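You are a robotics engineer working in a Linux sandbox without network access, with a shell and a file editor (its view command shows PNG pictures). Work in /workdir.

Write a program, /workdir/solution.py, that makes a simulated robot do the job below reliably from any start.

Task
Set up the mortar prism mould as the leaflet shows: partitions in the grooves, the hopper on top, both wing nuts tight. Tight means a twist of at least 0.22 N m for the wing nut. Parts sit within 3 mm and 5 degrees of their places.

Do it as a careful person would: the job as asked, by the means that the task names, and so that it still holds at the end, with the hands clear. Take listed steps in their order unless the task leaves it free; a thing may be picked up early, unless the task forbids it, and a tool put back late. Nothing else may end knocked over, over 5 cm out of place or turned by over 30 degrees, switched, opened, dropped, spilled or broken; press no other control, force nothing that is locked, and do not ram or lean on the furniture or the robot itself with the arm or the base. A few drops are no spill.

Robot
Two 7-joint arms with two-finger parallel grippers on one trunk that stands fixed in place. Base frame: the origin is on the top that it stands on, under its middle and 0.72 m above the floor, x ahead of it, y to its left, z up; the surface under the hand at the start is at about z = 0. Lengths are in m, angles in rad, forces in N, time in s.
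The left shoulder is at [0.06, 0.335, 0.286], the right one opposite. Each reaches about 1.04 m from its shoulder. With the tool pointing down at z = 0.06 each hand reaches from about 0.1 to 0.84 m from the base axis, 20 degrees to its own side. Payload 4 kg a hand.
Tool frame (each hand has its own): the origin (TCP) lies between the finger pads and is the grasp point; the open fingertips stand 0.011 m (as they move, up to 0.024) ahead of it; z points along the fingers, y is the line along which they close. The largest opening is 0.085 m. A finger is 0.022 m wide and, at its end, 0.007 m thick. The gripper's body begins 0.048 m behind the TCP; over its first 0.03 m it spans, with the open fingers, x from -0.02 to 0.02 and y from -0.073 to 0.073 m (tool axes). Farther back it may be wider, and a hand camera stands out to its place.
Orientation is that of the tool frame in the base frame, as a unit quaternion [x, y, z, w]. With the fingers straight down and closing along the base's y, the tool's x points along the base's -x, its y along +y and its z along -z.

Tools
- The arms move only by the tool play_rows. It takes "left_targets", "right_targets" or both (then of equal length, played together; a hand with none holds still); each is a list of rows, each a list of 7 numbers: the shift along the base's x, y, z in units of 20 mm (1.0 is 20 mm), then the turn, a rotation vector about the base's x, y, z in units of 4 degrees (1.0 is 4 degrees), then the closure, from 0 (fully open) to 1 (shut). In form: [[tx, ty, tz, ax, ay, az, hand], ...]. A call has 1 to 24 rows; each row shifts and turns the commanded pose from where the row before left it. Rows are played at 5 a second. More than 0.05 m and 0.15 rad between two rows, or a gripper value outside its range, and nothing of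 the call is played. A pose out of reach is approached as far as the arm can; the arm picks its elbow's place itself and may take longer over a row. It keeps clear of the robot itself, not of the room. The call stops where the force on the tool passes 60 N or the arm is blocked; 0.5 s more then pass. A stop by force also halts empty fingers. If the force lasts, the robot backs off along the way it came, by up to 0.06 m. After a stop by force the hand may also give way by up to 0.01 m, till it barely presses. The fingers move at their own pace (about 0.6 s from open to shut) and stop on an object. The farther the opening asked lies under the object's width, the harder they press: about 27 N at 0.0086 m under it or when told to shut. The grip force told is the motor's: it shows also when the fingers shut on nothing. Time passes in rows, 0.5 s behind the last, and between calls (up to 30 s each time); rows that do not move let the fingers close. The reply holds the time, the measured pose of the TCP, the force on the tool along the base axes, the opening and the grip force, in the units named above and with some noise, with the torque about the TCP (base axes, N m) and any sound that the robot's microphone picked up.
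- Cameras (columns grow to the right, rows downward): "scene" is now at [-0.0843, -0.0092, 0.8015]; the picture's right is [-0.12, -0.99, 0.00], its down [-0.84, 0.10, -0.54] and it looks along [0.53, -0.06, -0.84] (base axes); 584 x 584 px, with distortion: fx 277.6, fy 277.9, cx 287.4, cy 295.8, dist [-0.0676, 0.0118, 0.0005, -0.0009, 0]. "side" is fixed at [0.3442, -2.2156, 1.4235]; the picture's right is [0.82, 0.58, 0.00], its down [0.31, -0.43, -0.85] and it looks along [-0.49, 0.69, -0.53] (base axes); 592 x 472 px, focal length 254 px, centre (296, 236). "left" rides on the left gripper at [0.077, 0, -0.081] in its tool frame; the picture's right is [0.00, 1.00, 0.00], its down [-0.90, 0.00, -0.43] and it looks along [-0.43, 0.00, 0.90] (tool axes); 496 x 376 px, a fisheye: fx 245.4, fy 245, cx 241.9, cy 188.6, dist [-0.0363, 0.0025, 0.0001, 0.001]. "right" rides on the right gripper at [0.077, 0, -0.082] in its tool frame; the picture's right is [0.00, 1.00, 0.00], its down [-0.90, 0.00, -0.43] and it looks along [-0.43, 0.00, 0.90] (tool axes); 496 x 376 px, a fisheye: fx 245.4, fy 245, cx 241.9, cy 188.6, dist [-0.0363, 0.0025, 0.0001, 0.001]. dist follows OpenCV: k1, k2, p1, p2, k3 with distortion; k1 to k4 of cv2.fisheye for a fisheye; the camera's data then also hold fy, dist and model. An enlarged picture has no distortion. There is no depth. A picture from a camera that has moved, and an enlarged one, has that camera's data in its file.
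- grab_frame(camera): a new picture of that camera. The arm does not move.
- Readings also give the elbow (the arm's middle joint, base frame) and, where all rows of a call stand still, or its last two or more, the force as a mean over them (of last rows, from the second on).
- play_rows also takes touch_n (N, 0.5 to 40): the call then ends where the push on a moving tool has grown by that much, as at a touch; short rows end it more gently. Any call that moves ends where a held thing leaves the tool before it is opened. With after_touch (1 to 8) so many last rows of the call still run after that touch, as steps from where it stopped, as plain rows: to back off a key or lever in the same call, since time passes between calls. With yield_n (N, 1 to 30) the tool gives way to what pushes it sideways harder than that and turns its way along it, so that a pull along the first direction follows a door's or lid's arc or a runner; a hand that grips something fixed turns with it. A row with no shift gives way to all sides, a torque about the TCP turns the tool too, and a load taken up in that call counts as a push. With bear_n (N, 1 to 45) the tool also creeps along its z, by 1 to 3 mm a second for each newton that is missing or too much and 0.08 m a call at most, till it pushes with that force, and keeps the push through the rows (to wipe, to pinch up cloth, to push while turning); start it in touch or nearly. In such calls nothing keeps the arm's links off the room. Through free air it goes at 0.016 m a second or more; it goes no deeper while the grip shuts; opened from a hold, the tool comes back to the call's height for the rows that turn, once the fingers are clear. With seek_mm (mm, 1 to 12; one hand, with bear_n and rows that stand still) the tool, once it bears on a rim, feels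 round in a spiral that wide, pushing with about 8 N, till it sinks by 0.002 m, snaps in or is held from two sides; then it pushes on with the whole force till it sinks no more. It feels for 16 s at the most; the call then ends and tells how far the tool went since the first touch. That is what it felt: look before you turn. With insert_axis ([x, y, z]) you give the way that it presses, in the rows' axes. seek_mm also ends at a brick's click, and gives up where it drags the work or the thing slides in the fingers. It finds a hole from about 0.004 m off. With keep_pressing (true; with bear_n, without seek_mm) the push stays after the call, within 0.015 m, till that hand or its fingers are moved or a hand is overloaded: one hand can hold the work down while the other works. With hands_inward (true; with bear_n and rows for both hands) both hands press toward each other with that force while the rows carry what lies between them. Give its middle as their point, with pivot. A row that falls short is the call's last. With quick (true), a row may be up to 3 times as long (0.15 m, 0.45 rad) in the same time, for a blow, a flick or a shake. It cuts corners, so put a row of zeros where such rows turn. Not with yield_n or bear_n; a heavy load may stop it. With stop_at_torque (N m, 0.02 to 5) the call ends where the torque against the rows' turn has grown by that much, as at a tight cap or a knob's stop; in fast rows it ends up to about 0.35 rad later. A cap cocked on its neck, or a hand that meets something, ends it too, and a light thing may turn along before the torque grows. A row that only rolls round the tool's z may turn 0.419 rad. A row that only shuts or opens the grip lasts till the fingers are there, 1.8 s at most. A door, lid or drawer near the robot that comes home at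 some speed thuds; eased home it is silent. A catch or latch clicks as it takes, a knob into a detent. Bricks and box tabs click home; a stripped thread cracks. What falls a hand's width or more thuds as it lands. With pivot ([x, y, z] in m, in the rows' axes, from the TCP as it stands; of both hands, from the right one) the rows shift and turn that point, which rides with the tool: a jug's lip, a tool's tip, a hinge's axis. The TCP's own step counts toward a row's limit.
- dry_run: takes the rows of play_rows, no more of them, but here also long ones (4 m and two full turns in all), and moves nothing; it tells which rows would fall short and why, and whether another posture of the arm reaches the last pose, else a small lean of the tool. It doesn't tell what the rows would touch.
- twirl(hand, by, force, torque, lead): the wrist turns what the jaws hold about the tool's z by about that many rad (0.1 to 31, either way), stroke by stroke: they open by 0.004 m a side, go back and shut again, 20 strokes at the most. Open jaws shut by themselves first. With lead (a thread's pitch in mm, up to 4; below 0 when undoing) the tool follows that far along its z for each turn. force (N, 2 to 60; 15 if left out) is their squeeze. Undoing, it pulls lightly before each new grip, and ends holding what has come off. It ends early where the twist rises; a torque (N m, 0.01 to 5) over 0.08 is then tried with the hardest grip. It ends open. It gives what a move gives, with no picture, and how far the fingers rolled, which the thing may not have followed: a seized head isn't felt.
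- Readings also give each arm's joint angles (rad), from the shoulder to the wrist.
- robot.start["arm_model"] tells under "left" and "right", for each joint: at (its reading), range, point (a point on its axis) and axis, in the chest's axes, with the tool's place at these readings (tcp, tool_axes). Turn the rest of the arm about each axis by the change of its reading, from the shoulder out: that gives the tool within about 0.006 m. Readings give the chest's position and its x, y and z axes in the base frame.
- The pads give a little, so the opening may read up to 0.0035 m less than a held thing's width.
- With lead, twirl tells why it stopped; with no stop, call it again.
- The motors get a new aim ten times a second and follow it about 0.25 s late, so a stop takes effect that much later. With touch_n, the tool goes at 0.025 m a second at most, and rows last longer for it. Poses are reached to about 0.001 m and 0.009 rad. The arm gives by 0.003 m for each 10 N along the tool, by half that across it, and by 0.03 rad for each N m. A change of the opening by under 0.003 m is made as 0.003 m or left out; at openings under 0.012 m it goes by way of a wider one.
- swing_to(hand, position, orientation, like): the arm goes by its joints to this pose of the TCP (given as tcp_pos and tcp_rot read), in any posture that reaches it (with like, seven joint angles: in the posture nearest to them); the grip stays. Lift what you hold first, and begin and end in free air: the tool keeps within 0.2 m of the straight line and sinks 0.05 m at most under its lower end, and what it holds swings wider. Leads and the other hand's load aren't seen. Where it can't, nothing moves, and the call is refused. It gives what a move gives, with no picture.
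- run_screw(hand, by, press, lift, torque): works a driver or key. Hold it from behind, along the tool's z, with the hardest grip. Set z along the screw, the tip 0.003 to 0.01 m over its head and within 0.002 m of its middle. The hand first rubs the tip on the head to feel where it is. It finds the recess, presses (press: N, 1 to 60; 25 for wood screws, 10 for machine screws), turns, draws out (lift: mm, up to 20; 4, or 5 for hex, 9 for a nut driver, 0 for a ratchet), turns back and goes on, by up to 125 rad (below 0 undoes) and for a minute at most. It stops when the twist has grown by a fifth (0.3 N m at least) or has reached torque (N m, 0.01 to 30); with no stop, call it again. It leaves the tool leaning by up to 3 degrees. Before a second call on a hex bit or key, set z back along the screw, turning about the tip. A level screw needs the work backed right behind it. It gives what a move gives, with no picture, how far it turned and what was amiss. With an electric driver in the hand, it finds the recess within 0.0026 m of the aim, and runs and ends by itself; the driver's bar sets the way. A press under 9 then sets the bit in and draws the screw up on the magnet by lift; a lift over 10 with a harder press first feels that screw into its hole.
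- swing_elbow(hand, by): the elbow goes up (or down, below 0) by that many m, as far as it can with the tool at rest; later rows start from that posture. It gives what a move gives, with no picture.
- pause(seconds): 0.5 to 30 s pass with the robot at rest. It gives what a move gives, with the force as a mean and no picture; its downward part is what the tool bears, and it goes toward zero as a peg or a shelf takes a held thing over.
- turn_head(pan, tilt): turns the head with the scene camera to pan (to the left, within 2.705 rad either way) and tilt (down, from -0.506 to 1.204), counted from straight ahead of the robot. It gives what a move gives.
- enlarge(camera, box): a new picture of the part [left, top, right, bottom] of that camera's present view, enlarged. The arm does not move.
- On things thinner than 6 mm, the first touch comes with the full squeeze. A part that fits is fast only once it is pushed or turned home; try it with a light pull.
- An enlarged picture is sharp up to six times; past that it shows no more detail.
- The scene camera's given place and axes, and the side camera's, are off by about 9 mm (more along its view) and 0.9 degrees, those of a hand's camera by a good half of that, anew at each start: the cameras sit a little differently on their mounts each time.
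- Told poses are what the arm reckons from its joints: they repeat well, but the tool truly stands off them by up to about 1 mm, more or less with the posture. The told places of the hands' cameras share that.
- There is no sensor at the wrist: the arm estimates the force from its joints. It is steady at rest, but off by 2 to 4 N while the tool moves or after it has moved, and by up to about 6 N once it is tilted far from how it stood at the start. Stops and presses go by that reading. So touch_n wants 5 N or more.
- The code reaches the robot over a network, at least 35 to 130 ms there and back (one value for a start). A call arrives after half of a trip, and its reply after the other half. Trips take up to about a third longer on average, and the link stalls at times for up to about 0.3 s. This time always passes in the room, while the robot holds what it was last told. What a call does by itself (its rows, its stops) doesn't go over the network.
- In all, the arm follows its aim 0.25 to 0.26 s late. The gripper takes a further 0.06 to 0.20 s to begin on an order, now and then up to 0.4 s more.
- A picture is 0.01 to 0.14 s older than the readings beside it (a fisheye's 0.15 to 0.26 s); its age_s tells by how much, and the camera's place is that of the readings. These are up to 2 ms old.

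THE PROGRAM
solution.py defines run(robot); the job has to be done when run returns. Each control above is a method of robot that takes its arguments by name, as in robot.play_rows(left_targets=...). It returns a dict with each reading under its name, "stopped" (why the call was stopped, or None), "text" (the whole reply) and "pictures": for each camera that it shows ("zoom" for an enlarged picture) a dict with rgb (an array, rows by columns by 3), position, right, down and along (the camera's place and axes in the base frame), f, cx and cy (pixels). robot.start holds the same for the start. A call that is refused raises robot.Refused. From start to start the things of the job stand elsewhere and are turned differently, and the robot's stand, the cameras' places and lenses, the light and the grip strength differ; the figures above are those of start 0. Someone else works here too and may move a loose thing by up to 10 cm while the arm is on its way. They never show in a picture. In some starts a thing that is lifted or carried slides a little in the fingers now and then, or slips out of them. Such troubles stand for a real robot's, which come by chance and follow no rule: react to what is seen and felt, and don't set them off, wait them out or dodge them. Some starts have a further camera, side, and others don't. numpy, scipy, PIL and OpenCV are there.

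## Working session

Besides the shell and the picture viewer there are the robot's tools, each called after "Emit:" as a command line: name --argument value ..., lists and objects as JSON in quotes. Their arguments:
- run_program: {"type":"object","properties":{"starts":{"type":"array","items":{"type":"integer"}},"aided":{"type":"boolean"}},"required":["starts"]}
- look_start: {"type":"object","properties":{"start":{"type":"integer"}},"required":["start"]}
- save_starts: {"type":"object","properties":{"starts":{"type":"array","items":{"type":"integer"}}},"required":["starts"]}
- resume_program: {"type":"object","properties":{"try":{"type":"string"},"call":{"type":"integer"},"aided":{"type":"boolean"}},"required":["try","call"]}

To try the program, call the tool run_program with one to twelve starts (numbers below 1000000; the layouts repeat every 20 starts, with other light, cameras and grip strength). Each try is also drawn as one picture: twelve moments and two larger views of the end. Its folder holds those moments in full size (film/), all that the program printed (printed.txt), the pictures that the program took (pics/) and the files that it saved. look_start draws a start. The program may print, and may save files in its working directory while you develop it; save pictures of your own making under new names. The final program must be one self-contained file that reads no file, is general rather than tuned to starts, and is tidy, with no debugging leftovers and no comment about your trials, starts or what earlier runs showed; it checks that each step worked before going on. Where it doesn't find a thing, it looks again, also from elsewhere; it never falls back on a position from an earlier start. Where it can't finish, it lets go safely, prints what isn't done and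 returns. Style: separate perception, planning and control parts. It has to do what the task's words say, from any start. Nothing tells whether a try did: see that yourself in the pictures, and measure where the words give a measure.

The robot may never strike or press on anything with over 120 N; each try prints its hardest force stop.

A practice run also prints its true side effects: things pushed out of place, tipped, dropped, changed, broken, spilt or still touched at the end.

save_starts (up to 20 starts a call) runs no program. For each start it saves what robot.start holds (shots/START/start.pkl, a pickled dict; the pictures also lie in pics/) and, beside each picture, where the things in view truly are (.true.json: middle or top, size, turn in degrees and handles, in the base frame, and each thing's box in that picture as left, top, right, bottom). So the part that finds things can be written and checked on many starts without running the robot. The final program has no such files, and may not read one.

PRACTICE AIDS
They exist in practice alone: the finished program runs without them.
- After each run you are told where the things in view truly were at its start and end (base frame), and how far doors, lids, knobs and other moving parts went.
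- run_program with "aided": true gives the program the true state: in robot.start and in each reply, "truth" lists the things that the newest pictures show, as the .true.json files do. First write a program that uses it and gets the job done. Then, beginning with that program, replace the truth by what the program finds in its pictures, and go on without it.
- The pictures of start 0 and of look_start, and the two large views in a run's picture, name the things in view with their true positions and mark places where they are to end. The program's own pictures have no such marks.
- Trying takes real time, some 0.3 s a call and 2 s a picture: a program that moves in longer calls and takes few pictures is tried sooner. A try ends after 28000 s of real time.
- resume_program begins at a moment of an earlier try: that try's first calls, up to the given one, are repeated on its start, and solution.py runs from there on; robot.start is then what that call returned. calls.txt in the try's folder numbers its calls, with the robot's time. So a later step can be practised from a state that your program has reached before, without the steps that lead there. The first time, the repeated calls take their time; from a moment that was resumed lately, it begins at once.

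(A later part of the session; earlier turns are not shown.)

```bash
cd /workdir/dev; cat src/q_route.py; cat hooks.py inject.py stress1.py layouts.py; cat t7.py t13.py t16.py vw.py t15.py
```

```text
JOINT_MARGIN = 0.12
LINK_CLEARANCE, TRAVEL_CLEARANCE, NARROW = 0.015, 0.012, 0.4
TRUNK = box(-0.16, 0.05, -0.05, 0.05, 0, 0.9)


def least_gap(solids, centres, radii):
    """For each row of sphere centres, the least distance of its spheres to the solids."""
    middle = (centres.min(axis=1) + centres.max(axis=1)) / 2
    extent = (np.linalg.norm(centres - middle[:, None], axis=2) + radii).max(axis=1)
    near = solids.gaps(middle) < extent + 0.05
    least = np.full(len(centres), 0.05)
    for i in np.flatnonzero(near.any(axis=1)):
        rows = near[i]
        gaps = solids.only([i]).gaps(centres[rows].reshape(-1, 3)).reshape(rows.sum(), -1) - radii
        least[rows] = np.minimum(least[rows], gaps.min(axis=1))
    return least


def carried(body, poses):
    """The body's sphere centres at each of the poses."""
    poses = np.asarray(poses)
    return body.centres @ poses[:, :3, :3].transpose(0, 2, 1) + poses[:, None, :3, 3]


def body_gap(solids, body, poses):
    return least_gap(solids, carried(body, poses), body.radii)


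def sphere_gap(centres, radii, others, other_radii):
    between = np.linalg.norm(centres[:, :, None] - others[..., None, :, :], axis=3)
    return (between - radii[:, None] - other_radii).min(axis=(1, 2))


def link_spheres(kinematics, q):
    """Sphere centres along upper arm, forearm and wrist for rows of joint angles, and their radii."""
    tools, points, _ = kinematics.forward(q)
    shoulder, elbow, wrist, flange = points[:, 1], points[:, 3], points[:, 5], points[:, 6]
    chain = [shoulder + s * (elbow - shoulder) for s in np.linspace(0.3, 1, 7)]
    chain += [elbow + s * (wrist - elbow) for s in np.linspace(0.2, 1, 7)]
    chain += [wrist + s * (flange - wrist) for s in np.linspace(0.3, 0.95, 4)]
    radii = [0.052] * 5 + [0.06, 0.072, 0.058] + [0.05] * 5 + [0.058] + [0.048] * 4
    return np.stack(chain, axis=1), np.array(radii), tools


def straight(A, B, extra_turn=0.0, step=0.04, turn_step=0.13):
    """Tool poses from A to B; the roll about the tool's z is changed by extra_turn."""
    axis = np.cross(A[:3, 2], B[:3, 2])
    lean = unit(axis) * np.arctan2(np.linalg.norm(axis), A[:3, 2] @ B[:3, 2])
    rest = (Rotation.from_rotvec(lean).as_matrix() @ A[:3, :3]).T @ B[:3, :3]
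    roll = np.arctan2(rest[1, 0], rest[0, 0]) + extra_turn
    if distance(A, B) < 1e-4 and np.linalg.norm(lean) < 1e-3:
        turn_step *= 2.5
    n = int(np.ceil(max(distance(A, B) / step, np.hypot(roll, np.linalg.norm(lean)) / turn_step, 1e-3)))
    shares = np.arange(1, n + 1)[:, None] / n
    poses = np.tile(np.eye(4), (n, 1, 1))
    poses[:, :3, 3] = A[:3, 3] + shares * (B[:3, 3] - A[:3, 3])
    poses[:, :3, :3] = (Rotation.from_rotvec(shares * lean).as_matrix() @ A[:3, :3]
                        @ Rotation.from_rotvec(shares * roll * Z).as_matrix())
    return list(poses)


def through(poses, step=0.04):
    return [T for A, B in zip(poses, poses[1:]) for T in straight(A, B, step=step)]


class Route:
    """Tool poses to follow, with swings by the joints (each to a pose and a posture) between two stretches."""

    def __init__(self, before, swings=(), after=()):
        self.before, self.swings, self.after = list(before), list(swings), list(after)

    def __len__(self):
        return len(self.before) + len(self.after) + 20 * len(self.swings)


def raised(T, height, x=None, y=None):
    return pose([T[0, 3] if x is None else x, T[1, 3] if y is None else y, max(T[2, 3], height)], T[:3, :3])


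class Router:
    """Finds postures and routes for one arm among fixed solids and the other arm."""

    def __init__(self, kinematics, solids, other_arm, body):
        self.kinematics, self.other_arm, self.body = kinematics, other_arm, body
        self.link_room, self.hand_room = LINK_CLEARANCE, TRAVEL_CLEARANCE
        self.refused = []
        x, y, z = kinematics.shoulder
        self.inward = -np.sign(y)
        self.column = cylinder(x, y, 0.05, 0, z + 0.06)
        self.solids = solids + TRUNK + cylinder(x, -y, 0.052, 0, z + 0.06)

    def narrow(self):
        """Make do with less clearance from now on. Returns whether that is a change."""
        ample = self.link_room == LINK_CLEARANCE
        self.link_room, self.hand_room = NARROW * LINK_CLEARANCE, NARROW * TRAVEL_CLEARANCE
        return ample

    def link_gap(self, q):
        """How far the arm's links are from everything, and the hand from the robot itself."""
        centres, radii, tools = link_spheres(self.kinematics, q)
        hand = carried(Spheres(self.body.centres[::4], self.body.radii[::4]), tools), self.body.radii[::4]
        other = self.other_arm.centres, self.other_arm.radii
        return np.min([least_gap(self.solids, centres, radii),
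                       least_gap(self.column, centres[:, 10:], radii[10:]) + 0.01,
                       sphere_gap(centres, radii, *other), sphere_gap(*hand, *other) + 0.008,
                       sphere_gap(*hand, centres[:, :7], radii[:7])], axis=0)

    def hand_gap(self, poses):
        return body_gap(self.solids + self.column, self.body, poses)

    def trace(self, q, poses):
        """The joint angles along tool poses, for each row of q, and whether the arm can follow."""
        trail, able = [], np.ones(len(q), bool)
        floor = np.minimum(JOINT_MARGIN, self.kinematics.margin(q) - 0.01)
        for T in poses:
            before = q
            q, error = self.kinematics.settle(q, T, 2)
            able &= (error < 0.002) & (self.kinematics.margin(q) > floor) & (np.abs(q - before).max(axis=1) < 0.45)
            trail.append(q)
            if not able.any():
                break
        return np.stack(trail, axis=1), able

    def awkwardness(self, q):
        """Least for an elbow that is high and inward, with shoulder and wrist bent the usual way."""
        elbow = self.kinematics.forward(q)[1][:, 3]
        return -3 * elbow[:, 2] - self.inward * elbow[:, 1] + 0.8 * (q[:, 1] < 0) + 0.8 * (q[:, 5] < 0)

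    def postures(self, T, then=()):
        """Clear postures at T from which the tool can go on through `then`, the best first."""
        q = self.kinematics.postures(T, np.linspace(-1.5, 1.5, 21))
        q = q[self.kinematics.margin(q) > JOINT_MARGIN + 0.04]
        if not len(q):
            return q
        trail, able = self.trace(q, [T] + through([T, *then]))
        q, trail = q[able], trail[able]
        if not len(q):
            return q
        ends = trail[:, [0, trail.shape[1] // 2, -1]]
        gap = self.link_gap(ends.reshape(-1, 7)).reshape(len(q), -1).min(axis=1)
        order = np.argsort(self.awkwardness(q) - 20 * gap - 2 * np.minimum(self.kinematics.margin(trail).min(axis=1), 0.6))
        return q[order[gap[order] > self.link_room + 0.003]]

    def follows(self, q, poses, then=()):
        """The joint angles at the last pose, if the links stay clear all the way and through `then`."""
        trail, able = self.trace(q[None], poses + through([poses[-1], *then]))
        if not able[0]:
            return None
        gaps = self.link_gap(np.vstack([q, trail[0]]))
        return trail[0, len(poses) - 1] if gaps.min() > min(self.link_room, gaps[0] - MM) else None

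    def can_swing(self, first, last, clear):
        """Whether a swing between two postures keeps near the straight line, level and clear."""
        if any(np.abs([first, last] - ends)[:, :4].max() < 0.7 for ends in self.refused):
            return False
        swing = np.linspace(first, last, 30)
        tools = self.kinematics.forward(swing)[0]
        stray = tools[:, :3, 3] - np.linspace(tools[0, :3, 3], tools[-1, :3, 3], 30)
        if (np.linalg.norm(stray, axis=1).max() > (0.1 if self.refused else 0.17)
                or tools[:, 2, 3].min() < tools[[0, -1], 2, 3].min() - 0.04
                or tools[:, 2, 2].max() > tools[[0, -1], 2, 2].max() + 0.3):
            return False
        gaps = self.link_gap(swing)
        return gaps.min() > min(self.link_room, gaps[0] - MM) and clear(tools)

    def easier_posture(self, q, T):
        """A much less awkward posture for the same tool pose, to which the arm can swing; or None."""
        limit = self.awkwardness(q[None])[0] - 0.35
        return next((other for other in self.postures(T)[:8] if self.awkwardness(other[None])[0] < limit
                     and self.can_swing(q, other, lambda tools: self.hand_gap(tools).min() > 2 * TRAVEL_CLEARANCE)), None)

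    def swing_chain(self, first, lasts, hubs, clear):
        """A short chain of swings from `first` to one of `lasts`, by way of the hubs; None if none is found."""
        nodes = np.vstack([first, lasts, *hubs])
        apart = np.linalg.norm((nodes[:, None] - nodes) * (1, 1, 1, 1, 0.7, 0.7, 0.3), axis=2)
        left = apart[:, 1:len(lasts) + 1].min(axis=1)
        queue, done = [(0.0, 0.0, [0])], set()
        for _ in range(1500):
            while queue and queue[0][2][-1] in done:
                heapq.heappop(queue)
            if not queue:
                break
            _, cost, chain = heapq.heappop(queue)
            if len(chain) > 1 and not self.can_swing(*nodes[chain[-2:]], clear):
                continue
            if 0 < chain[-1] <= len(lasts):
                return nodes[chain[1:]]
            done.add(chain[-1])
            for node, step in enumerate(0.5 + apart[chain[-1]] ** 2):
                heapq.heappush(queue, (cost + step + 2 * left[node], cost + step, chain + [node]))
        return None

    def route(self, q, start, goal, then=(), swings=0):
        """A clear route from the present pose to the goal, with no swing, one or several; or None."""
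        ends = self.hand_gap([start, goal])
        if ends[1] < 0:
            return None
        limits = np.minimum(ends - MM, self.hand_room)

        def clear(poses):
            away = np.linalg.norm(np.array(poses)[:, None, :3, 3] - [start[:3, 3], goal[:3, 3]], axis=2)
            return (self.hand_gap(poses) > np.minimum((limits + 0.05 * away).min(axis=1), self.hand_room)).all()

        def distinct(poses):
            return poses[:1] + [B for A, B in zip(poses, poses[1:]) if distance(A, B) > MM]

        def legs(A, B):
            lift, drop = raised(start, A[2, 3]), raised(goal, B[2, 3])
            return through(distinct([start, lift, A]), 0.03), through(distinct([B, drop, goal]), 0.03)

        mid_y = self.kinematics.shoulder[1] + 0.2 * self.inward
        stations = [(start, goal)] + [(raised(start, h), raised(goal, h)) for h in (0.15, 0.2, 0.3)]
        stations += [(raised(start, h, x, y), raised(goal, h, x, y))
                     for h in (0.2, 0.3) for x, y in ((0.36, None), (0.38, mid_y), (0.45, mid_y))]
        for A, B in stations if not swings else ():
            out, back = legs(A, B)
            roll = rotation_between(A, B) @ A[:3, 2]
            for extra in (0.0, -2 * np.pi * np.sign(roll)):
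                poses = out + straight(A, B, extra) + back
                if clear(poses) and self.follows(q, poses, then) is not None:
                    return Route(poses)

        arrivals = self.postures(goal, then) if swings else ()
        for A, B in (stations[2:] if swings == 1 else stations[:4]) if len(arrivals) else ():
            out, back = legs(A, B)
            first = self.follows(q, out) if out else q
            if first is None or not clear(out + [B] + back):
                continue
            trail, able = self.trace(arrivals[:12], [goal] + back[::-1] + [B])
            lasts = [last for last in trail[able, -1] if self.follows(last, [B] + back, then) is not None]
            if not lasts or min(A[2, 3], B[2, 3]) < 0.12:
                continue
            turned = [turn(Z, yaw) @ A for yaw in np.arange(6) * np.pi / 3]
            hubs = [A, B] + [raised(T, 0.28, 0.42, y) for T in turned for y in (mid_y, mid_y + 0.2 * self.inward)]
            chain = self.swing_chain(first, lasts, [self.postures(T)[::3] for T in hubs if swings > 1], clear)
            if chain is not None:
                return Route(out, zip([*self.kinematics.forward(chain)[0][:-1], B], chain), back)
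        return None

    def way_out(self, q, start):
        """A short move that takes the hand clear of what it stands close to, or the joints off their limits; or None."""
        def freedom(poses, joints):
            return np.minimum(self.hand_gap(poses) / self.hand_room, 1.5).mean() + min(4 * self.kinematics.margin(joints[None])[0], 2.5)

        best, least = (freedom([start], q) + 0.15, None), min(self.hand_gap([start])[0], self.hand_room)
        for bearing, (out, up) in itertools.product(np.arange(12) * np.pi / 6, ((0.04, 0.02), (0.07, 0.04), (0.05, 0))):
            poses = straight(start, moved(start, turn(Z, bearing)[:3, :3] @ (out, 0, up)), step=0.01)
            joints = self.follows(q, poses) if self.hand_gap(poses).min() > least - 0.2 * MM else None
            if joints is not None and freedom(poses, joints) > best[0]:
                best = freedom(poses, joints), poses
        return best[1]

    def best_route(self, q, start, goals, then):
        """A route to one of the goals: an early one, by a short way, if possible without a swing."""
        for swings in (0, 1, 2):
            best = None
            for rank, goal in enumerate(goals):
                if best and best[0] < 2 * rank + len(straight(start, goal)):
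                    continue
                route = self.route(q, start, goal, then, swings)
                if route and (not best or 2 * rank + len(route) < best[0]):
                    best = 2 * rank + len(route), route
            if best:
                return best[1]
        return None


import pickle, time, traceback
STRICT=False; LIMIT=1900
np.set_printoptions(precision=4,suppress=True,linewidth=200)
def six(T): return np.r_[T[:3,3]*1000,Rotation.from_matrix(T[:3,:3]).as_rotvec()/DEG].round(1)
LOG=open('log.txt','w'); NOW={'t':0,'n':0,'p':0}
def say(*a): print('%4d p%d %.0fs'%(NOW['n'],NOW['p'],NOW['t']),*a,file=LOG,flush=True)
def truth(link,name,near=None):
    if 'truth' in link.robot.start:
        t=[x for x in link.call('grab_frame',camera='scene')['truth'] if name in x['name']]
        if near is not None: t=sorted(t,key=lambda x:np.linalg.norm(x['centre']-near[:3,3]))[:1]
        say('     truth',[(x['centre'],x['yaw'],x.get('tilt')) for x in t],'' if near is None else near[:3,3])
_call=Link.call
def call(self,name,**k):
    NOW['n']+=1
    if NOW['t']>LIMIT: raise RuntimeError('time')
    r=_call(self,name,**k); NOW['t']=r.get('time_s',NOW['t']); NOW['p']+=name in('grab_frame','enlarge')
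    NOW.setdefault('truth',{}).update({(NOW['p'],i):x for i,x in enumerate(r.get('truth') or [])} if name=='grab_frame' else {})
    extra=[l[:130] for l in r.get('text','').split('\n') if l and not l.startswith(('left','right','chest','head','time_s','picture')) and 'as much as was asked' not in l and not l.startswith(('hardest press','stops so far'))]
    if extra and name not in('grab_frame','enlarge'): say('  !',name,*extra)
    return r
Link.call=call
def slim(v): return dict(rgb=v.rgb,told=v.told,f=v.f,centre=v.centre,model=v.model,dist=v.dist,blinds=(v.blinds.poses,v.blinds.halves,v.blinds.rounds),arms=(v.arms.centres,v.arms.radii),error=v.mount.error,mount=id(v.mount),tint=v.mount.bench_colour)
def slim_thing(t): return ((BASE,*PARTS).index(t.kind),*((t.kind.rests.index(t.rest),t.frame) if t.rest in t.kind.rests else (-1,t.pose)),t.score,t.ground)
def fat_thing(a,b,*c): k=(BASE,*PARTS)[a]; return Thing(k,k.rests[b],*c) if b>=0 else askew(k,*c[:2])
def keep(name,views,**k): pickle.dump(dict(views=[slim(v) for v in views],**k),open('v%03d_%s.pkl'%(NOW['p'],name),'wb'))
def wrap_fn(owner,name,after):
    f=owner[name] if isinstance(owner,dict) else getattr(owner,name)
    def g(*a,**k):
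        r=f(*a,**k); after(r,*a); return r
    owner.__setitem__(name,g) if isinstance(owner,dict) else setattr(owner,name,g)
def th(t): return t and '%s %s (%.4f %.4f %.4f) %.0f s%.2f'%(t.kind.name,t.rest.name,*t.place,yaw_of(t.frame)/DEG,t.score)
def desc(p):
    if not p: return 'NONE'
    if not isinstance(p,Transfer): return type(p).__name__+' '+p.arm.side
    g=p.grip; return '%s %s pitch%.0f roll%.0f bite%.0f open%.0f c%.1f'%(p.arm.side,'-> '+th(p.result) if p.result else 'slot' if p.place else 'edges',np.arcsin(g.contact[0,2])/DEG,np.arcsin(p.pick.tool[2,1])/DEG,g.bite*1e3,p.pick.opening*1e3,p.cost)
wrap_fn(Arm,'swing',lambda r,a,T,q: say('  swing',a.side,a.pose[:3,3],a.joints.round(1)))
PRED={}; TRAILS=open('trails.pkl','wb')
def predicted(router,arm,route=None):
    if route is not None: PRED['q']=None if route.swings else router.trace(arm.joints[None],route.before)[0][0,-1]
    elif PRED['q'] is not None:
        e=arm.kinematics.forward(np.array([PRED['q'],arm.joints]))[1][:,3]
        if np.linalg.norm(e[0]-e[1])>0.03: say('   elbow off',e[1]-e[0],PRED['q'].round(2),arm.joints.round(2))
_rows=Arm.rows_to
def rows_to(self,poses):
    pickle.dump((self.side,self.joints,self.pose,np.array(poses)),TRAILS); TRAILS.flush(); return _rows(self,poses)
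Arm.rows_to=rows_to
wrap_fn(Cell,'calibrate',lambda r,c,a: say('cal',six(a.base_frame),round(c.scene.base.score,2),six(a.mount.error)))
def _parts(r,views,base,fixed,wanted,mishaps):
    say('survey','; '.join(th(t) for t in r)); pickle.dump(dict(truth=NOW.get('truth'),views=[slim(v) for v in views],base=base.frame,fixed=fixed.__dict__,mishaps=mishaps,wanted=[wanted[k] for k in PARTS]),open('survey%03d.pkl'%NOW['p'],'wb'))
wrap_fn(globals(),'find_parts',_parts)
def _rec(r,view,thing,others): say(' see',th(r),'was',six(inverse(thing.frame)@r.frame) if r else th(thing)); keep('see',[view],thing=slim_thing(thing),others=others.__dict__)
wrap_fn(globals(),'recognise',_rec)
def _held(r,view,kind,guess,tool,others,*a): say('  held',six(inverse(guess)@r.pose),round(r.support,2),r.count); keep('held',view,kind=kind.name,guess=guess,tool=tool,others=others.__dict__)
wrap_fn(globals(),'fit_held',_held)
def _off(r,view,kind,guess,others): say('  offered',six(inverse(guess)@r.pose),round(r.support,2),r.count); keep('offer',[view],kind=kind.name,guess=guess,others=others.__dict__)
wrap_fn(globals(),'fit_offered',_off)
wrap_fn(globals(),'fit_mould',lambda r,view,scene,guess,o: say('  mould',six(inverse(guess)@r),'FAILED'*(r is guess)))
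wrap_fn(Fitter,'line_up',lambda r,*a: say('PLAN',desc(r)))
wrap_fn(Fitter,'close_on',lambda r,f,a,*p: say('  grasp w=%.4f'%a.opening,a.reading('grasp_force')))
wrap_fn(Arm,'set_opening',lambda r,a,o: TRACE and say('  open',o,a.opening))
TRACE=False
wrap_fn(Fitter,'lower_into',lambda r,f,arm,slot,goal,o: say('  lowered',six(inverse(r)@arm.part),arm.force))
def self_link(arm): return arm.link
wrap_fn(globals(),'find_seated',lambda r,views,scene,frame,slot,g: keep('seated%d'%scene.slots.index(slot),views,frame=frame,guesses=g))
_misfit=misfit
def misfit(kind,part,seat):
    r=_misfit(kind,part,seat); say('  misfit',kind.name,(part[:3,3]-seat[:3,3])*1e3,'%.1f'%(r[1]/DEG)); return r
def checkpoint(f):
    sc=f.scene
    pickle.dump(dict(room=sc.room.__dict__,base=slim_thing(sc.base),things=[slim_thing(t) for t in sc.things],slots=[(s.seat,s.thing and slim_thing(s.thing)) for s in sc.slots],spots=(sc.spots,sc.elbow_room),arms=[(a.mount.error,a.base_frame,a.parked_body.__dict__) for a in f.arms],n=NOW['n']),open('state%04d.pkl'%NOW['n'],'wb'))
def restore(f,path):
    d=pickle.load(open(path,'rb')); sc=f.scene
    sc.room=Solids(**d['room']); sc.base=fat_thing(*d['base']); sc.things=[fat_thing(*t) for t in d['things']]; sc.spots,sc.elbow_room=d['spots']; NOW['n']=d['n']
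    for s,(seat,t) in zip(sc.slots,d['slots']): s.seat,s.thing=seat,t and fat_thing(*t)
    for a,(e,b,pb) in zip(f.arms,d['arms']): a.mount.error,a.base_frame,a.parked_body=e,b,Spheres(**pb)
_go=Cell.go
def go(self,arm,goals,then=()):
    try: _go(self,arm,goals,then)
    except Setback:
        pickle.dump(dict(side=arm.side,q=arm.joints,pose=arm.pose,goals=goals,then=then,solids=(BENCH+self.scene.obstacles()).__dict__,other=arm.other.body().__dict__,hand=arm.hand().__dict__),open('go%04d.pkl'%NOW['n'],'wb')); raise
Cell.go=go
_move=Job.move
def move(self,*a): checkpoint(self.fitter); say('----'); _move(self,*a)
Job.move=move
_run=run
def run(robot):
    try:
        for c in ('left','right','scene'):
            if c not in robot.start.setdefault('pictures',{}): robot.start['pictures'][c]=robot.grab_frame(camera=c)['pictures'][c]
        _run(robot); say('END')
    except Exception: say(traceback.format_exc())
INJECT={}; RNG=[np.random.default_rng(0)]
_travel=Arm.travel
def travel(self,poses,still_clear):
    k=self.held and self.held.kind.name
    if k and INJECT.get(k) and len(poses)>2:
        INJECT[k]-=1; n=RNG[0].integers(0,len(poses)+1)
        if n: _travel(self,poses[:n],still_clear)
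        say('INJECT',k,n,len(poses),six(self.part)); held,self.held=self.held,None
        self.set_opening(self.opening+.008); self.rest(2); self.held=held; self.set_opening(0)
    return _travel(self,poses,still_clear)
Arm.travel=travel
_survey=Cell.survey
def survey(self):
    _survey(self)
    if 'truth' in self.link.robot.start and self.scene.mishaps:
        seen={}
        for k,x in sorted(NOW['truth'].items()):
            if k[0]>NOW['p']-14 and 'roller' not in x['name'] and 'leaflet' not in x['name']: seen[(x['name'],tuple(np.round(x['centre'],2)))]=x
        for x in seen.values():
            t=min([t for t in self.scene.things+self.scene.assembled()[1:] if t.kind.name in x['name']],key=lambda t:np.linalg.norm(t.place-x['centre']),default=None)
            e=t and (t.place-x['centre']+(0,0,.014*(t.kind is HOPPER)))*1e3
            if t is None or np.abs(e[:2]).max()>5 or abs(e[2])>5+8*(t.kind is NUT) or x.get('tilt') and 'plate' in x['name']: say('  TRUE',x['name'],x['centre'],x['yaw'],x.get('tilt'),t and (t.rest.name,e.round()))
Cell.survey=survey

INJECT.update({'hopper':1,'sleeve':1}); LIMIT=1800
def _no_tighten(self): raise RuntimeError('all placed')
Job.tighten=_no_tighten
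_run0=run
def run(robot):
    RNG[0]=np.random.default_rng(int(np.asarray(robot.start['pictures']['scene']['rgb']).sum())); _run0(robot)
HOPPERS= {0: [0.473, -0.386], 1: [0.356, -0.428], 2: [0.352, -0.32], 3: [0.427, -0.37], 4: [0.319, -0.387], 5: [0.398, -0.375], 6: [0.264, -0.324], 7: [0.372, -0.408], 8: [0.38, -0.373], 9: [0.249, -0.144], 10: [0.284, -0.379], 11: [0.258, -0.172], 12: [0.308, -0.31], 13: [0.426, -0.358], 14: [0.318, -0.323], 15: [0.305, -0.388], 16: [0.277, -0.342], 17: [0.35, -0.35], 18: [0.274, -0.172], 19: [0.377, -0.183]}
def layout(robot):
    c=[x['centre'][:2] for x in robot.start['truth'] if 'hopper' in x['name']][0]
    return min(HOPPERS,key=lambda s:np.hypot(*np.subtract(HOPPERS[s],c)))
from dv import *
from t2 import FakeLink
import sys,os
def cell(s):
    d=survey(s); st=start(s); L=FakeLink(st); arms=[Arm(L,h) for h in('left','right')]; arms[0].other,arms[1].other=arms[1],arms[0]
    sc=Scene(); sc.base=Thing(BASE,BASE.rests[0],d['base']); vs=d['views'][2:]
    f=f'/tmp/scene{s}.pkl'
    if not os.path.exists(f):
        m=BenchMap(vs); sc.room=m.room().grown(0.005); th=find_parts(vs,sc.base,sc.fixed(),sc.wanted(),[])
        sp=m.elbow_room(union(t.solids for t in th if t.kind in(HOPPER,SLEEVE,NUT)))
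        pickle.dump((sc.room.__dict__,[(PARTS.index(t.kind),t.kind.rests.index(t.rest),t.frame,t.score,t.ground) for t in th],sp),open(f,'wb'))
    r,th,sp=pickle.load(open(f,'rb')); sc.room=Solids(**r); sc.things=[Thing(PARTS[a],PARTS[a].rests[b],*c) for a,b,*c in th]; sc.spots,sc.elbow_room=sp
    for a,sg in zip(arms,(1,-1)):
        T=flat_pose(sc.base.place[0],sc.base.place[1]+sg*.4,.3,0)@DOWN
        q=Router(a.kinematics,sc.room,Spheres([(9,9,9)],0),gripper_spheres(.085)).postures(T)[0]
        c,r,_=link_spheres(a.kinematics,q[None]); a.parked_body=Spheres(c[0],r)+gripper_spheres(.085).at(T)
    return sc,arms
def desc(p):
    g=p.grip; pit=np.arcsin(g.contact[0,2])/DEG; roll=np.arcsin(p.pick.tool[2,1])/DEG
    return ('st(%.2f,%.2f)'%tuple(p.result.place[:2]) if p.result else '')+'%s%s'%(p.thing.kind.name[0],p.arm.side[0].upper())+(' p%.0f'%pit)*int(abs(pit)>1)+(' r%.0f'%roll)*int(abs(roll)>4)+(' b')*int(g.bite in(.014,.01) and p.thing.kind is not NUT)+(' x')*int(abs(g.contact[0,3])>.001)+(' c%.1f'%p.cost)*int(p.cost>3.5)
if __name__=='__main__':
  for s in map(int,sys.argv[1:]):
    sc,arms=cell(s); P=Planner(sc,arms); out=[]; t0=time.time()
    for t in list(sc.things):
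        if t.kind in (SLEEVE,NUT) and not Planner(sc.when_due(t.kind),arms).graspable(t,2.5):
            p=P.staging(t,arms); out.append('early '+(desc(p) if p else 'NONE'))
            if p: sc.replace(t,p.result)
    for kind in PARTS:
        while sc.vacant(kind):
            cand=[t for t in sc.things if t.kind is kind]
            p=cheapest(P.into_slot(t) for t in cand) or next((p for p in (P.staging(t,arms) for t in cand if t.rest.name!='flat') if p),None)
            if not p: out.append('NONE '+kind.name); sc.replace(cand[0]); sl=sc.vacant(kind)[0]; sl.thing=standing(kind,sc.seat(sl)); continue
            out.append(desc(p)); sc.replace(p.thing,p.result)
            if not p.result: p.slot.thing=standing(kind,sc.seat(p.slot))
    print(s,'%.0fs'%(time.time()-t0),'|'.join(out),flush=True)
from t7 import *
for s in map(int,sys.argv[1:]):
    sc,arms=cell(s); rng=np.random.default_rng(s)
    for kind in (SLEEVE,NUT):
        sc=sc.when_due(kind); sc.things=[t for t in sc.things if t.kind is not kind]; res=[]
        while len(res)<14:
            p=apply(sc.base.frame,(rng.uniform(-.17,.24),rng.uniform(-.27,.27),0)); g=ground_at(sc.base,p)
            rest=kind.rests[rng.choice([0,1,1,1] if kind is SLEEVE else [0,1,2,4])]
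            t=Thing(kind,rest,flat_pose(*p[:2],g+rest.height,rng.uniform(-3.14,3.14)),1,g)
            if sc.obstacles().gaps(t.points+(0,0,.001)).min()<.0003: continue
            q=apply(inverse(sc.base.frame),p)
            t0=time.time(); pl=Planner(sc.supposing(None,t),arms).next_move([t],arms)
            res.append('(%d,%d %s %s %.0fs)'%(q[0]*1e3,q[1]*1e3,rest.name[:2],'NONE' if not pl else 'st' if pl.result else 'ok',time.time()-t0))
        print(s,kind.name,' '.join(res),flush=True)
from vw import *
def sload(run,n=None):
    fs=sorted(glob.glob(f'/workdir/runs/{run}/survey*.pkl')); f=fs[0] if n is None else [f for f in fs if int(f[-7:-4])<=n][-1]
    d=pickle.load(open(f,'rb')); d['views']=[unslim(v) for v in d['views']]; d['base']=Thing(BASE,BASE.rests[0],d['base']); d['fixed']=Solids(**d['fixed']); d['wanted']=dict(zip(PARTS,d['wanted'])); return d
def masks(v):
    c=v.colours; im=np.zeros_like(v.rgb)
    for m,col in ((c.bench,(120,90,50)),(c.steel,(90,90,220)),(c.pale,(220,220,255)),(c.red,(255,0,0)),(c.green,(0,200,0)),(c.gold,(255,220,0)),(c.black,(40,0,60))): im[m]=col
    im[~v.clear]//=3; return im
def sheet(vs,k=.6,name='a'):
    rows=[np.hstack([cv2.resize(f(v),None,fx=k,fy=k,interpolation=cv2.INTER_AREA) for v in vs]) for f in (lambda v:v.rgb,masks)]
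    return np.vstack(rows)
from t2 import FakeLink
from t7 import desc
def cell_at(run,n=None):
    sc,d=state(run,n); s=int(run.split('start')[1]); import os
    st=start(s if os.path.exists(f'/workdir/shots/{s}') else s%20); L=FakeLink(st); arms=[Arm(L,h) for h in('left','right')]; arms[0].other,arms[1].other=arms[1],arms[0]
    for a,(e,b,pb) in zip(arms,d['arms']): a.mount.error,a.base_frame,a.parked_body=e,b,Spheres(**pb)
    return sc,arms
def th(t): return t and '%s %s (%.3f %.3f %.3f) %.0f'%(t.kind.name,t.rest.name,*t.place,yaw_of(t.frame)/DEG)
from dv import *
import sys
def vload(run,n):
    f=glob.glob(f'/workdir/runs/{run}/v{n:03d}_*.pkl')[0]; d=pickle.load(open(f,'rb')); d['views']=[unslim(v) for v in d.get('views') or [d['view']]]; d['view']=d['views'][0]; return d
def fat_thing(a,b,*c): k=(BASE,*PARTS)[a]; return Thing(k,k.rests[b],*c) if b>=0 else askew(k,*c[:2])
def kind_of(name): return [k for k in PARTS if k.name==name][0]
def state(run,n=None):
    fs=sorted(glob.glob(f'/workdir/runs/{run}/state*.pkl')); f=[f for f in fs if n is None or int(f[-8:-4])<=n][-1]
    d=pickle.load(open(f,'rb')); sc=Scene()
    sc.room=Solids(**d['room']); sc.base=fat_thing(*d['base']); sc.things=[fat_thing(*t) for t in d['things']]; sc.spots,sc.elbow_room=d['spots']
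    for s,(seat,t) in zip(sc.slots,d['slots']): s.seat,s.thing=seat,t and fat_thing(*t)
    return sc,d
def out(ims,name='a'):
    h=max(i.shape[0] for i in ims); cv2.imwrite(f'/workdir/pics/{name}.png',np.hstack([np.pad(i,((0,h-i.shape[0]),(0,0),(0,0))) for i in ims])[...,::-1])
from vw import *
def say(*a): pass
import dv; dv.say=say
def th(t): return t and '%s %s (%.4f %.4f %.4f) %.0f s%.2f tilt %.0f'%(t.kind.name,t.rest.name,*t.place,yaw_of(t.frame)/DEG,t.score,min(tilt_of(t.pose),np.pi-tilt_of(t.pose))/DEG)
def see(run,n):
    d=pickle.load(open(f'/workdir/runs/{run}/v{n:03d}_see.pkl','rb')); v=unslim(d['views'][0]); t0=time.time(); r=recognise(v,fat_thing(*d['thing']),Solids(**d['others'])); print(run,n,th(r),'%.1fs'%(time.time()-t0)); return v,r
def held(run,n,j):
    d=vload(run,n); t0=time.time(); r=fit_held(d['views'],kind_of(d['kind']),d['guess'],d['tool'],Solids(**d['others']),j); print(run,n,six(inverse(d['guess'])@r.pose),round(r.support,2),'%.1fs'%(time.time()-t0))
if __name__=='__main__':
  for n in (25,26,35,107,124): see('054_start0',n)
  for n in (47,48,51): see('054_start11',n)
  for n in (41,109): see('054_start3',n)
  held('054_start0',22,True); held('054_start0',23,False)
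  for n in (44,45,49,52): held('054_start11',n,n==44)
```

```bash
cd /workdir/dev; cat src/g_find.py src/a_geom.py; sed -n 1,80p src/b_solids.py
```

```text
# ======================================================================
# Perception: finding the parts and the room
# ======================================================================


class Thing:
    """A part as it was seen. `frame` is the level frame of its rest, `ground` the height that it lies on."""

    def __init__(self, kind, rest, frame, score=0.0, ground=0.0):
        self.kind, self.rest, self.frame, self.score, self.ground = kind, rest, frame, score, ground

    @property
    def pose(self):
        return self.frame @ self.rest.lay

    @property
    def place(self):
        return self.frame[:3, 3]

    @property
    def solids(self):
        return self.rest.shape.solids.at(self.frame)

    @property
    def points(self):
        return apply(self.frame, self.rest.shape.points)

    def fitted(self, views, reach, others=None, mount=None):
        """The thing with its pose fitted to the views; its score is the share of edges seen."""
        rest, size = self.rest, np.abs(self.rest.shape.points).max()
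        prior = flat_pose(*self.place[:2], self.ground + rest.height, yaw_of(self.frame))
        sigma = [2 * reach, 2 * reach, *rest.play, 2 * reach / size if rest.period else 1e-4]
        fit = fit_shape(views, rest.shape, self.frame, sigma, reach, others, mount, prior)
        sunk = self.ground - apply(fit.pose, rest.shape.points)[:, 2].min()
        if sunk > MM:
            sigma[2] = 0.2 * MM
            fit = fit_shape(views, rest.shape, lifted(fit.pose, sunk), sigma, min(reach, 0.004), others)
        return Thing(self.kind, rest, fit.pose, fit.support * min(fit.count / 30, 1), self.ground)


def match_blob(view, kind, blob, ground=0.0):
    """The poses of a part whose silhouettes suit a mask, the best first; the score is the overlap."""
    rows, columns = np.nonzero(blob)
    centre = np.array([columns.mean(), rows.mean()])
    zoom = 30 / (np.hypot(columns - centre[0], rows - centre[1]).max() + 1)
    size, middle = (96, 96), np.array([48.0, 48.0])
    smooth = cv2.GaussianBlur(blob.astype(np.float32), (0, 0), 0.4 / min(zoom, 1))
    seen = cv2.warpAffine(smooth, np.c_[zoom * np.eye(2), middle - zoom * centre], size) > 0.5

    def trial(rest, corners, spot, yaw):
        pieces = (view.project(apply(flat_pose(*spot, yaw), corners)) - centre) * zoom + middle
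        moments = cv2.moments(silhouette(pieces, size))
        off = middle - np.array([moments["m10"], moments["m01"]]) / max(moments["m00"], 1)
        drawn = silhouette(pieces + off, size) > 0
        return (drawn & seen).sum() / max((drawn | seen).sum(), 1), yaw, off

    matches = []
    for rest in kind.rests:
        corners = rest.shape.solids.corners()
        height = ground + rest.height
        spot = view.locate(centre, height + corners[..., 2].mean())
        spot[2] = height
        coarse = [trial(rest, corners, spot, yaw) for yaw in np.arange(0, rest.period + 1e-6, 15 * DEG)[:24]]
        coarse.sort(key=lambda t: -t[0])
        rivals = [t for t in coarse if abs(wrap(t[1] - coarse[0][1], rest.period or 1)) > 0.6]
        for _, rough, off in coarse[:1] + rivals[:1]:
            near = view.locate(view.project(spot) + off / zoom, height)
            steps = np.linspace(-8, 8, 7) * DEG if rest.period else [0]
            overlap, yaw, off = max((trial(rest, corners, near, rough + s) for s in steps), key=lambda t: t[0])
            near = view.locate(view.project(near) + off / zoom, height)
            matches.append(Thing(kind, rest, flat_pose(*near, yaw), overlap, ground))
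    return sorted(matches, key=lambda thing: -thing.score)


def ground_at(base, points):
    """The height of what lies under the points: the base plate or the bench."""
    return BASE_TOP * (np.abs(apply(inverse(base.frame), points)[..., :2]) < BASE_HALF).all(axis=-1)


def find_by_colour(view, kind, ground=0.0, base=None):
    """For each patch of the part's colour and about its size, the poses that suit it."""
    rest = kind.rests[0]
    mask = (getattr(view.colours, kind.colour) & view.clear).astype(np.uint8)
    pixel = view.eye[2] / view.f[0]
    mask = cv2.morphologyEx(mask, cv2.MORPH_CLOSE, disc(int(np.clip(2 * MM / pixel, 1, 8))))
    if kind is not HOPPER:
        mask = ndimage.binary_fill_holes(mask).astype(np.uint8)
    count, labels, stats, centres = cv2.connectedComponentsWithStats(mask)
    found = []
    for i in np.flatnonzero(stats[1:, cv2.CC_STAT_AREA] >= 12) + 1:
        spot = view.locate(centres[i], rest.height + (ground or 0))
        pixels = view.project(apply(pose(spot), rest.shape.solids.corners()))
        expected = cv2.contourArea(cv2.convexHull(np.clip(pixels, -4000, 4000).reshape(-1, 2).astype(np.float32)))
        if 0.2 < stats[i, cv2.CC_STAT_AREA] / max(expected, 1) < 1.8 and within_reach(spot):
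            found.append(match_blob(view, kind, labels == i, ground_at(base, spot) if ground is None else ground))
    return found


def within_reach(point):
    return point[0] > 0.03 and np.hypot(point[0] - 0.06, abs(point[1]) - 0.335) < 0.75


class BenchMap:
    """The bench from above: where any view shows its bare top, and where something pale stands."""

    STEP = 0.003

    def __init__(self, views):
        xs, ys = np.arange(-0.05, 1.0, self.STEP), np.arange(-0.9, 0.9, self.STEP)
        self.cells = np.stack(np.broadcast_arrays(xs[:, None], ys[None], 0.0), axis=2)
        bench, pale, seen = np.zeros((3, len(xs), len(ys)))
        for view in views:
            layers = np.dstack([view.colours.bench, view.colours.pale, view.clear]) & view.clear[..., None]
            pixels = view.project(self.cells)
            steep = np.linalg.norm(self.cells - view.eye, axis=2) < 2.5 * view.eye[2]
            votes = (sample(layers.astype(np.float32), pixels) > 0.6) & steep[..., None]
            bench, pale, seen = bench + votes[..., 0], pale + votes[..., 1], seen + votes[..., 2]
        self.seen = seen > 0
        self.bare = self.patches((bench > 0) & (bench >= pale), 2, 0.01)
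        self.plain = bench > 0.7 * seen
        self.pale, self.paleness = (pale > 0) & ~self.bare, pale / np.maximum(seen, 1)

    def patches(self, mask, radius, area):
        """The mask without its thin parts and its patches under that area."""
        mask = cv2.morphologyEx(mask.astype(np.uint8), cv2.MORPH_OPEN, disc(radius))
        count, labels, stats, _ = cv2.connectedComponentsWithStats(mask)
        return (stats[:, cv2.CC_STAT_AREA] * self.STEP ** 2 > area)[labels] & (mask > 0)

    def boundary(self, region, beyond, bearings):
        """The straight line along which `region` best gives way to `beyond`, facing one of the bearings.

        Returns a level frame on that line, with x across it, and the ends of the stretch along its y.
        """
        rim = region & ~ndimage.binary_erosion(region, border_value=1)
        rim = self.cells[rim & (cv2.dilate(beyond.astype(np.uint8), disc(3)) > 0)][:, :2]
        bulk = self.cells[::4, ::4][region[::4, ::4]][:, :2]
        ticks, best = np.arange(-1.5, 1.5, self.STEP), (0, 0, 0)
        for bearing in bearings:
            normal = np.array([np.cos(bearing), np.sin(bearing)])
            on_line = ndimage.gaussian_filter1d(np.histogram(rim @ normal, ticks)[0].astype(float), 1.5)
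            past = len(bulk) - np.roll(np.cumsum(np.histogram(bulk @ normal, ticks)[0]), -4)
            score = on_line - 0.05 * past
            best = max(best, (score.max(), bearing, ticks[score.argmax()] + self.STEP))
        frame = turn(Z, best[1]) @ shift(best[2])
        along = rim[np.abs(rim @ frame[:2, 0] - best[2]) < 0.012] @ frame[:2, 1]
        return (frame, along.min(), along.max()) if best[0] > 4 else (frame, 0.0, 0.0)

    def pale_share(self, frame, near, far, start, end):
        """How pale the views show a rectangle of that frame."""
        x, y, _ = np.moveaxis(apply(inverse(frame), self.cells), 2, 0)
        strip = self.seen & (x > near) & (x < far) & (y > start) & (y < end)
        return self.paleness[strip].mean() if strip.sum() > 500 else 0.0

    def walls(self):
        """Walls stand where the bare top ends along a straight line, with something pale beyond."""
        walls = Solids()
        for side, paleness in ((-90, 0.8), (0, 0.6), (90, 0.8)):
            frame, start, end = self.boundary(self.bare, self.seen & ~self.bare, np.arange(side - 15, side + 15, 0.25) * DEG)
            if end - start > 0.2 and self.pale_share(frame, 0.03, 0.15, start, end) > paleness:
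                walls += box(0, 1, -2, 2, -0.1, 2).at(frame)
        return walls

    def leaflets(self, walls):
        """Leaflets are large pale patches within the walls. They lean back from their feet."""
        inside = np.ones(self.pale.shape, bool)
        for frame, half in zip(walls.poses, walls.halves):
            inside &= apply(inverse(frame), self.cells)[..., 0] < -half[0] - 0.02
        labels, count = ndimage.label(self.patches(self.pale & inside, 1, 0.012))
        leaflets = Solids()
        for sheet in (labels == i + 1 for i in range(count)):
            frame, start, end = self.boundary(sheet, self.bare, np.arange(150, 210, 0.5) * DEG)
            if frame[0, 3] > 0.2 and end - start > 0.08 and self.pale_share(frame, -0.22, -0.005, start, end) > 0.6:
                sides = start - 0.005, end + 0.005
                leaflets += (box(-0.03, 0, *sides, 0, 0.3).at(frame @ turn(Y, -LEAFLET_LEAN))
                             + box(-0.2, -0.1, *sides, 0, 0.28).at(frame))
        return leaflets

    def room(self):
        walls = self.walls()
        return walls + self.leaflets(walls)

    def elbow_room(self, known):
        """For a coarse grid of places, how far the bare top reaches round each, but for the known solids."""
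        away = known.gaps(self.cells.reshape(-1, 3)).min(axis=0, initial=1).reshape(self.plain.shape)
        free = self.patches(self.plain | (away < 0.012) | self.bare & (away < 0.04), 1, 0.01)
        room = ndimage.distance_transform_edt(free, self.STEP)
        return self.cells[::7, ::7].reshape(-1, 3), room[::7, ::7].ravel()
import contextlib
import copy
import functools
import heapq
import itertools

import cv2
import numpy as np
from scipy import ndimage
from scipy.optimize import least_squares
from scipy.spatial.transform import Rotation

# ======================================================================
# Geometry: poses are 4 x 4 matrices, lengths in m, angles in rad
# ======================================================================

MM = 0.001
DEG = np.pi / 180
X, Y, Z = np.eye(3)


def unit(v):
    v = np.asarray(v, float)
    return v / np.maximum(np.linalg.norm(v, axis=-1, keepdims=True), 1e-12)


def wrap(angle, period=2 * np.pi):
    return (angle + period / 2) % period - period / 2


def pose(position=(0, 0, 0), rotation=None):
    T = np.eye(4)
    T[:3, 3] = position
    if rotation is not None:
        T[:3, :3] = rotation
    return T


def shift(x=0.0, y=0.0, z=0.0):
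    return pose((x, y, z))


def turn(axis, angle):
    return pose(rotation=Rotation.from_rotvec(unit(axis) * angle).as_matrix())


def flat_pose(x, y, z, yaw):
    return shift(x, y, z) @ turn(Z, yaw)


def small_motion(six):
    """The pose for a shift and a rotation vector."""
    return pose(six[:3], Rotation.from_rotvec(six[3:6]).as_matrix())


def inverse(T):
    return pose(-T[:3, :3].T @ T[:3, 3], T[:3, :3].T)


def apply(T, points):
    return np.asarray(points, float) @ T[:3, :3].T + T[:3, 3]


def moved(T, by):
    """T shifted along the base axes."""
    return pose(by) @ T


def rotation_between(A, B):
    """The rotation vector, in base axes, that turns pose A into pose B."""
    return Rotation.from_matrix(B[:3, :3] @ A[:3, :3].T).as_rotvec()


def distance(A, B):
    return float(np.linalg.norm(A[:3, 3] - B[:3, 3]))


def angle_between(A, B):
    return float(np.linalg.norm(rotation_between(A, B)))


def blend(A, B, share):
    R = Rotation.from_rotvec(share * rotation_between(A, B)).as_matrix() @ A[:3, :3]
    return pose(A[:3, 3] + share * (B[:3, 3] - A[:3, 3]), R)


def yaw_of(T):
    return float(np.arctan2(T[1, 0], T[0, 0]))


def tilt_of(T):
    """The angle between the pose's z and the vertical."""
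    return float(np.arccos(np.clip(T[2, 2], -1, 1)))


# The tool pointing down, with its camera on the side of the base's +x.
DOWN = turn(X, np.pi)


class Solids:
    """A set of boxes and upright cylinders, each with its own pose."""

    def __init__(self, poses=(), halves=(), rounds=()):
        self.poses = np.array(poses, float).reshape(-1, 4, 4)
        self.halves = np.array(halves, float).reshape(-1, 3)
        self.rounds = np.array(rounds, bool)

    def __add__(self, other):
        return Solids(np.concatenate([self.poses, other.poses]),
                      np.concatenate([self.halves, other.halves]),
                      np.concatenate([self.rounds, other.rounds]))

    def __len__(self):
        return len(self.poses)

    def at(self, T):
        return Solids(T @ self.poses, self.halves, self.rounds)

    def grown(self, by):
        return Solids(self.poses, self.halves + by, self.rounds)

    def only(self, keep):
        return Solids(self.poses[keep], self.halves[keep], self.rounds[keep])

    def corners(self):
        """Sixteen points round each solid, whose hull is the solid."""
        a = np.arange(8) * np.pi / 4 + np.pi / 8
        ring = np.array([(x, y, z) for z in (-1, 1) for x, y in 1.04 * np.stack([np.cos(a), np.sin(a)], axis=1)])
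        local = np.where(self.rounds[:, None, None], ring, np.sign(ring)) * self.halves[:, None]
        return local @ self.poses[:, :3, :3].transpose(0, 2, 1) + self.poses[:, None, :3, 3]

    def _local(self, points):
        return (points[None] - self.poses[:, None, :3, 3]) @ self.poses[:, :3, :3]

    def gaps(self, points):
        """Signed distances, one row for each solid and one column for each point."""
        local = np.abs(self._local(points))
        over = local - self.halves[:, None]
        if self.rounds.any():
            radial = np.hypot(local[self.rounds, :, 0], local[self.rounds, :, 1])
            over[self.rounds, :, 0] = radial - self.halves[self.rounds, :1]
            over[self.rounds, :, 1] = -1.0
        a, b, c = over[..., 0], over[..., 1], over[..., 2]
        outside = np.sqrt(np.maximum(a, 0) ** 2 + np.maximum(b, 0) ** 2 + np.maximum(c, 0) ** 2)
        return outside + np.minimum(np.maximum(np.maximum(a, b), c), 0)

    def hide(self, points, eye):
        """Which points lie behind a solid, seen from the eye."""
        if not len(self):
            return np.zeros(len(points), bool)
        start = self._local(eye[None])
        way = self._local(points) - start
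        way = np.where(np.abs(way) < 1e-9, 1e-9, way)
        a, b = (-self.halves[:, None] - start) / way, (self.halves[:, None] - start) / way
        enter, leave = np.minimum(a, b).max(axis=2), np.maximum(a, b).min(axis=2)
        if self.rounds.any():
            s, w = start[self.rounds, :, :2], way[self.rounds, :, :2]
            square = (w * w).sum(2)
            middle = -(s * w).sum(2) / square
            rest = middle ** 2 - ((s * s).sum(2) - self.halves[self.rounds, :1] ** 2) / square
            half = np.where(rest > 0, np.sqrt(np.abs(rest)), -1.0)
            enter[self.rounds] = np.maximum(enter[self.rounds], middle - half)
            leave[self.rounds] = np.minimum(leave[self.rounds], middle + half)
        return ((enter < leave) & (enter < 1) & (leave > 0)).any(axis=0)


def box(x0, x1, y0, y1, z0, z1):
    low, high = np.sort([[x0, y0, z0], [x1, y1, z1]], axis=0)
    return Solids([pose((low + high) / 2)], [(high - low) / 2], [False])


def cylinder(x, y, radius, z0, z1):
    return Solids([shift(x, y, (z0 + z1) / 2)], [(radius, radius, abs(z1 - z0) / 2)], [True])


def union(solids):
    return sum(solids, Solids())
```

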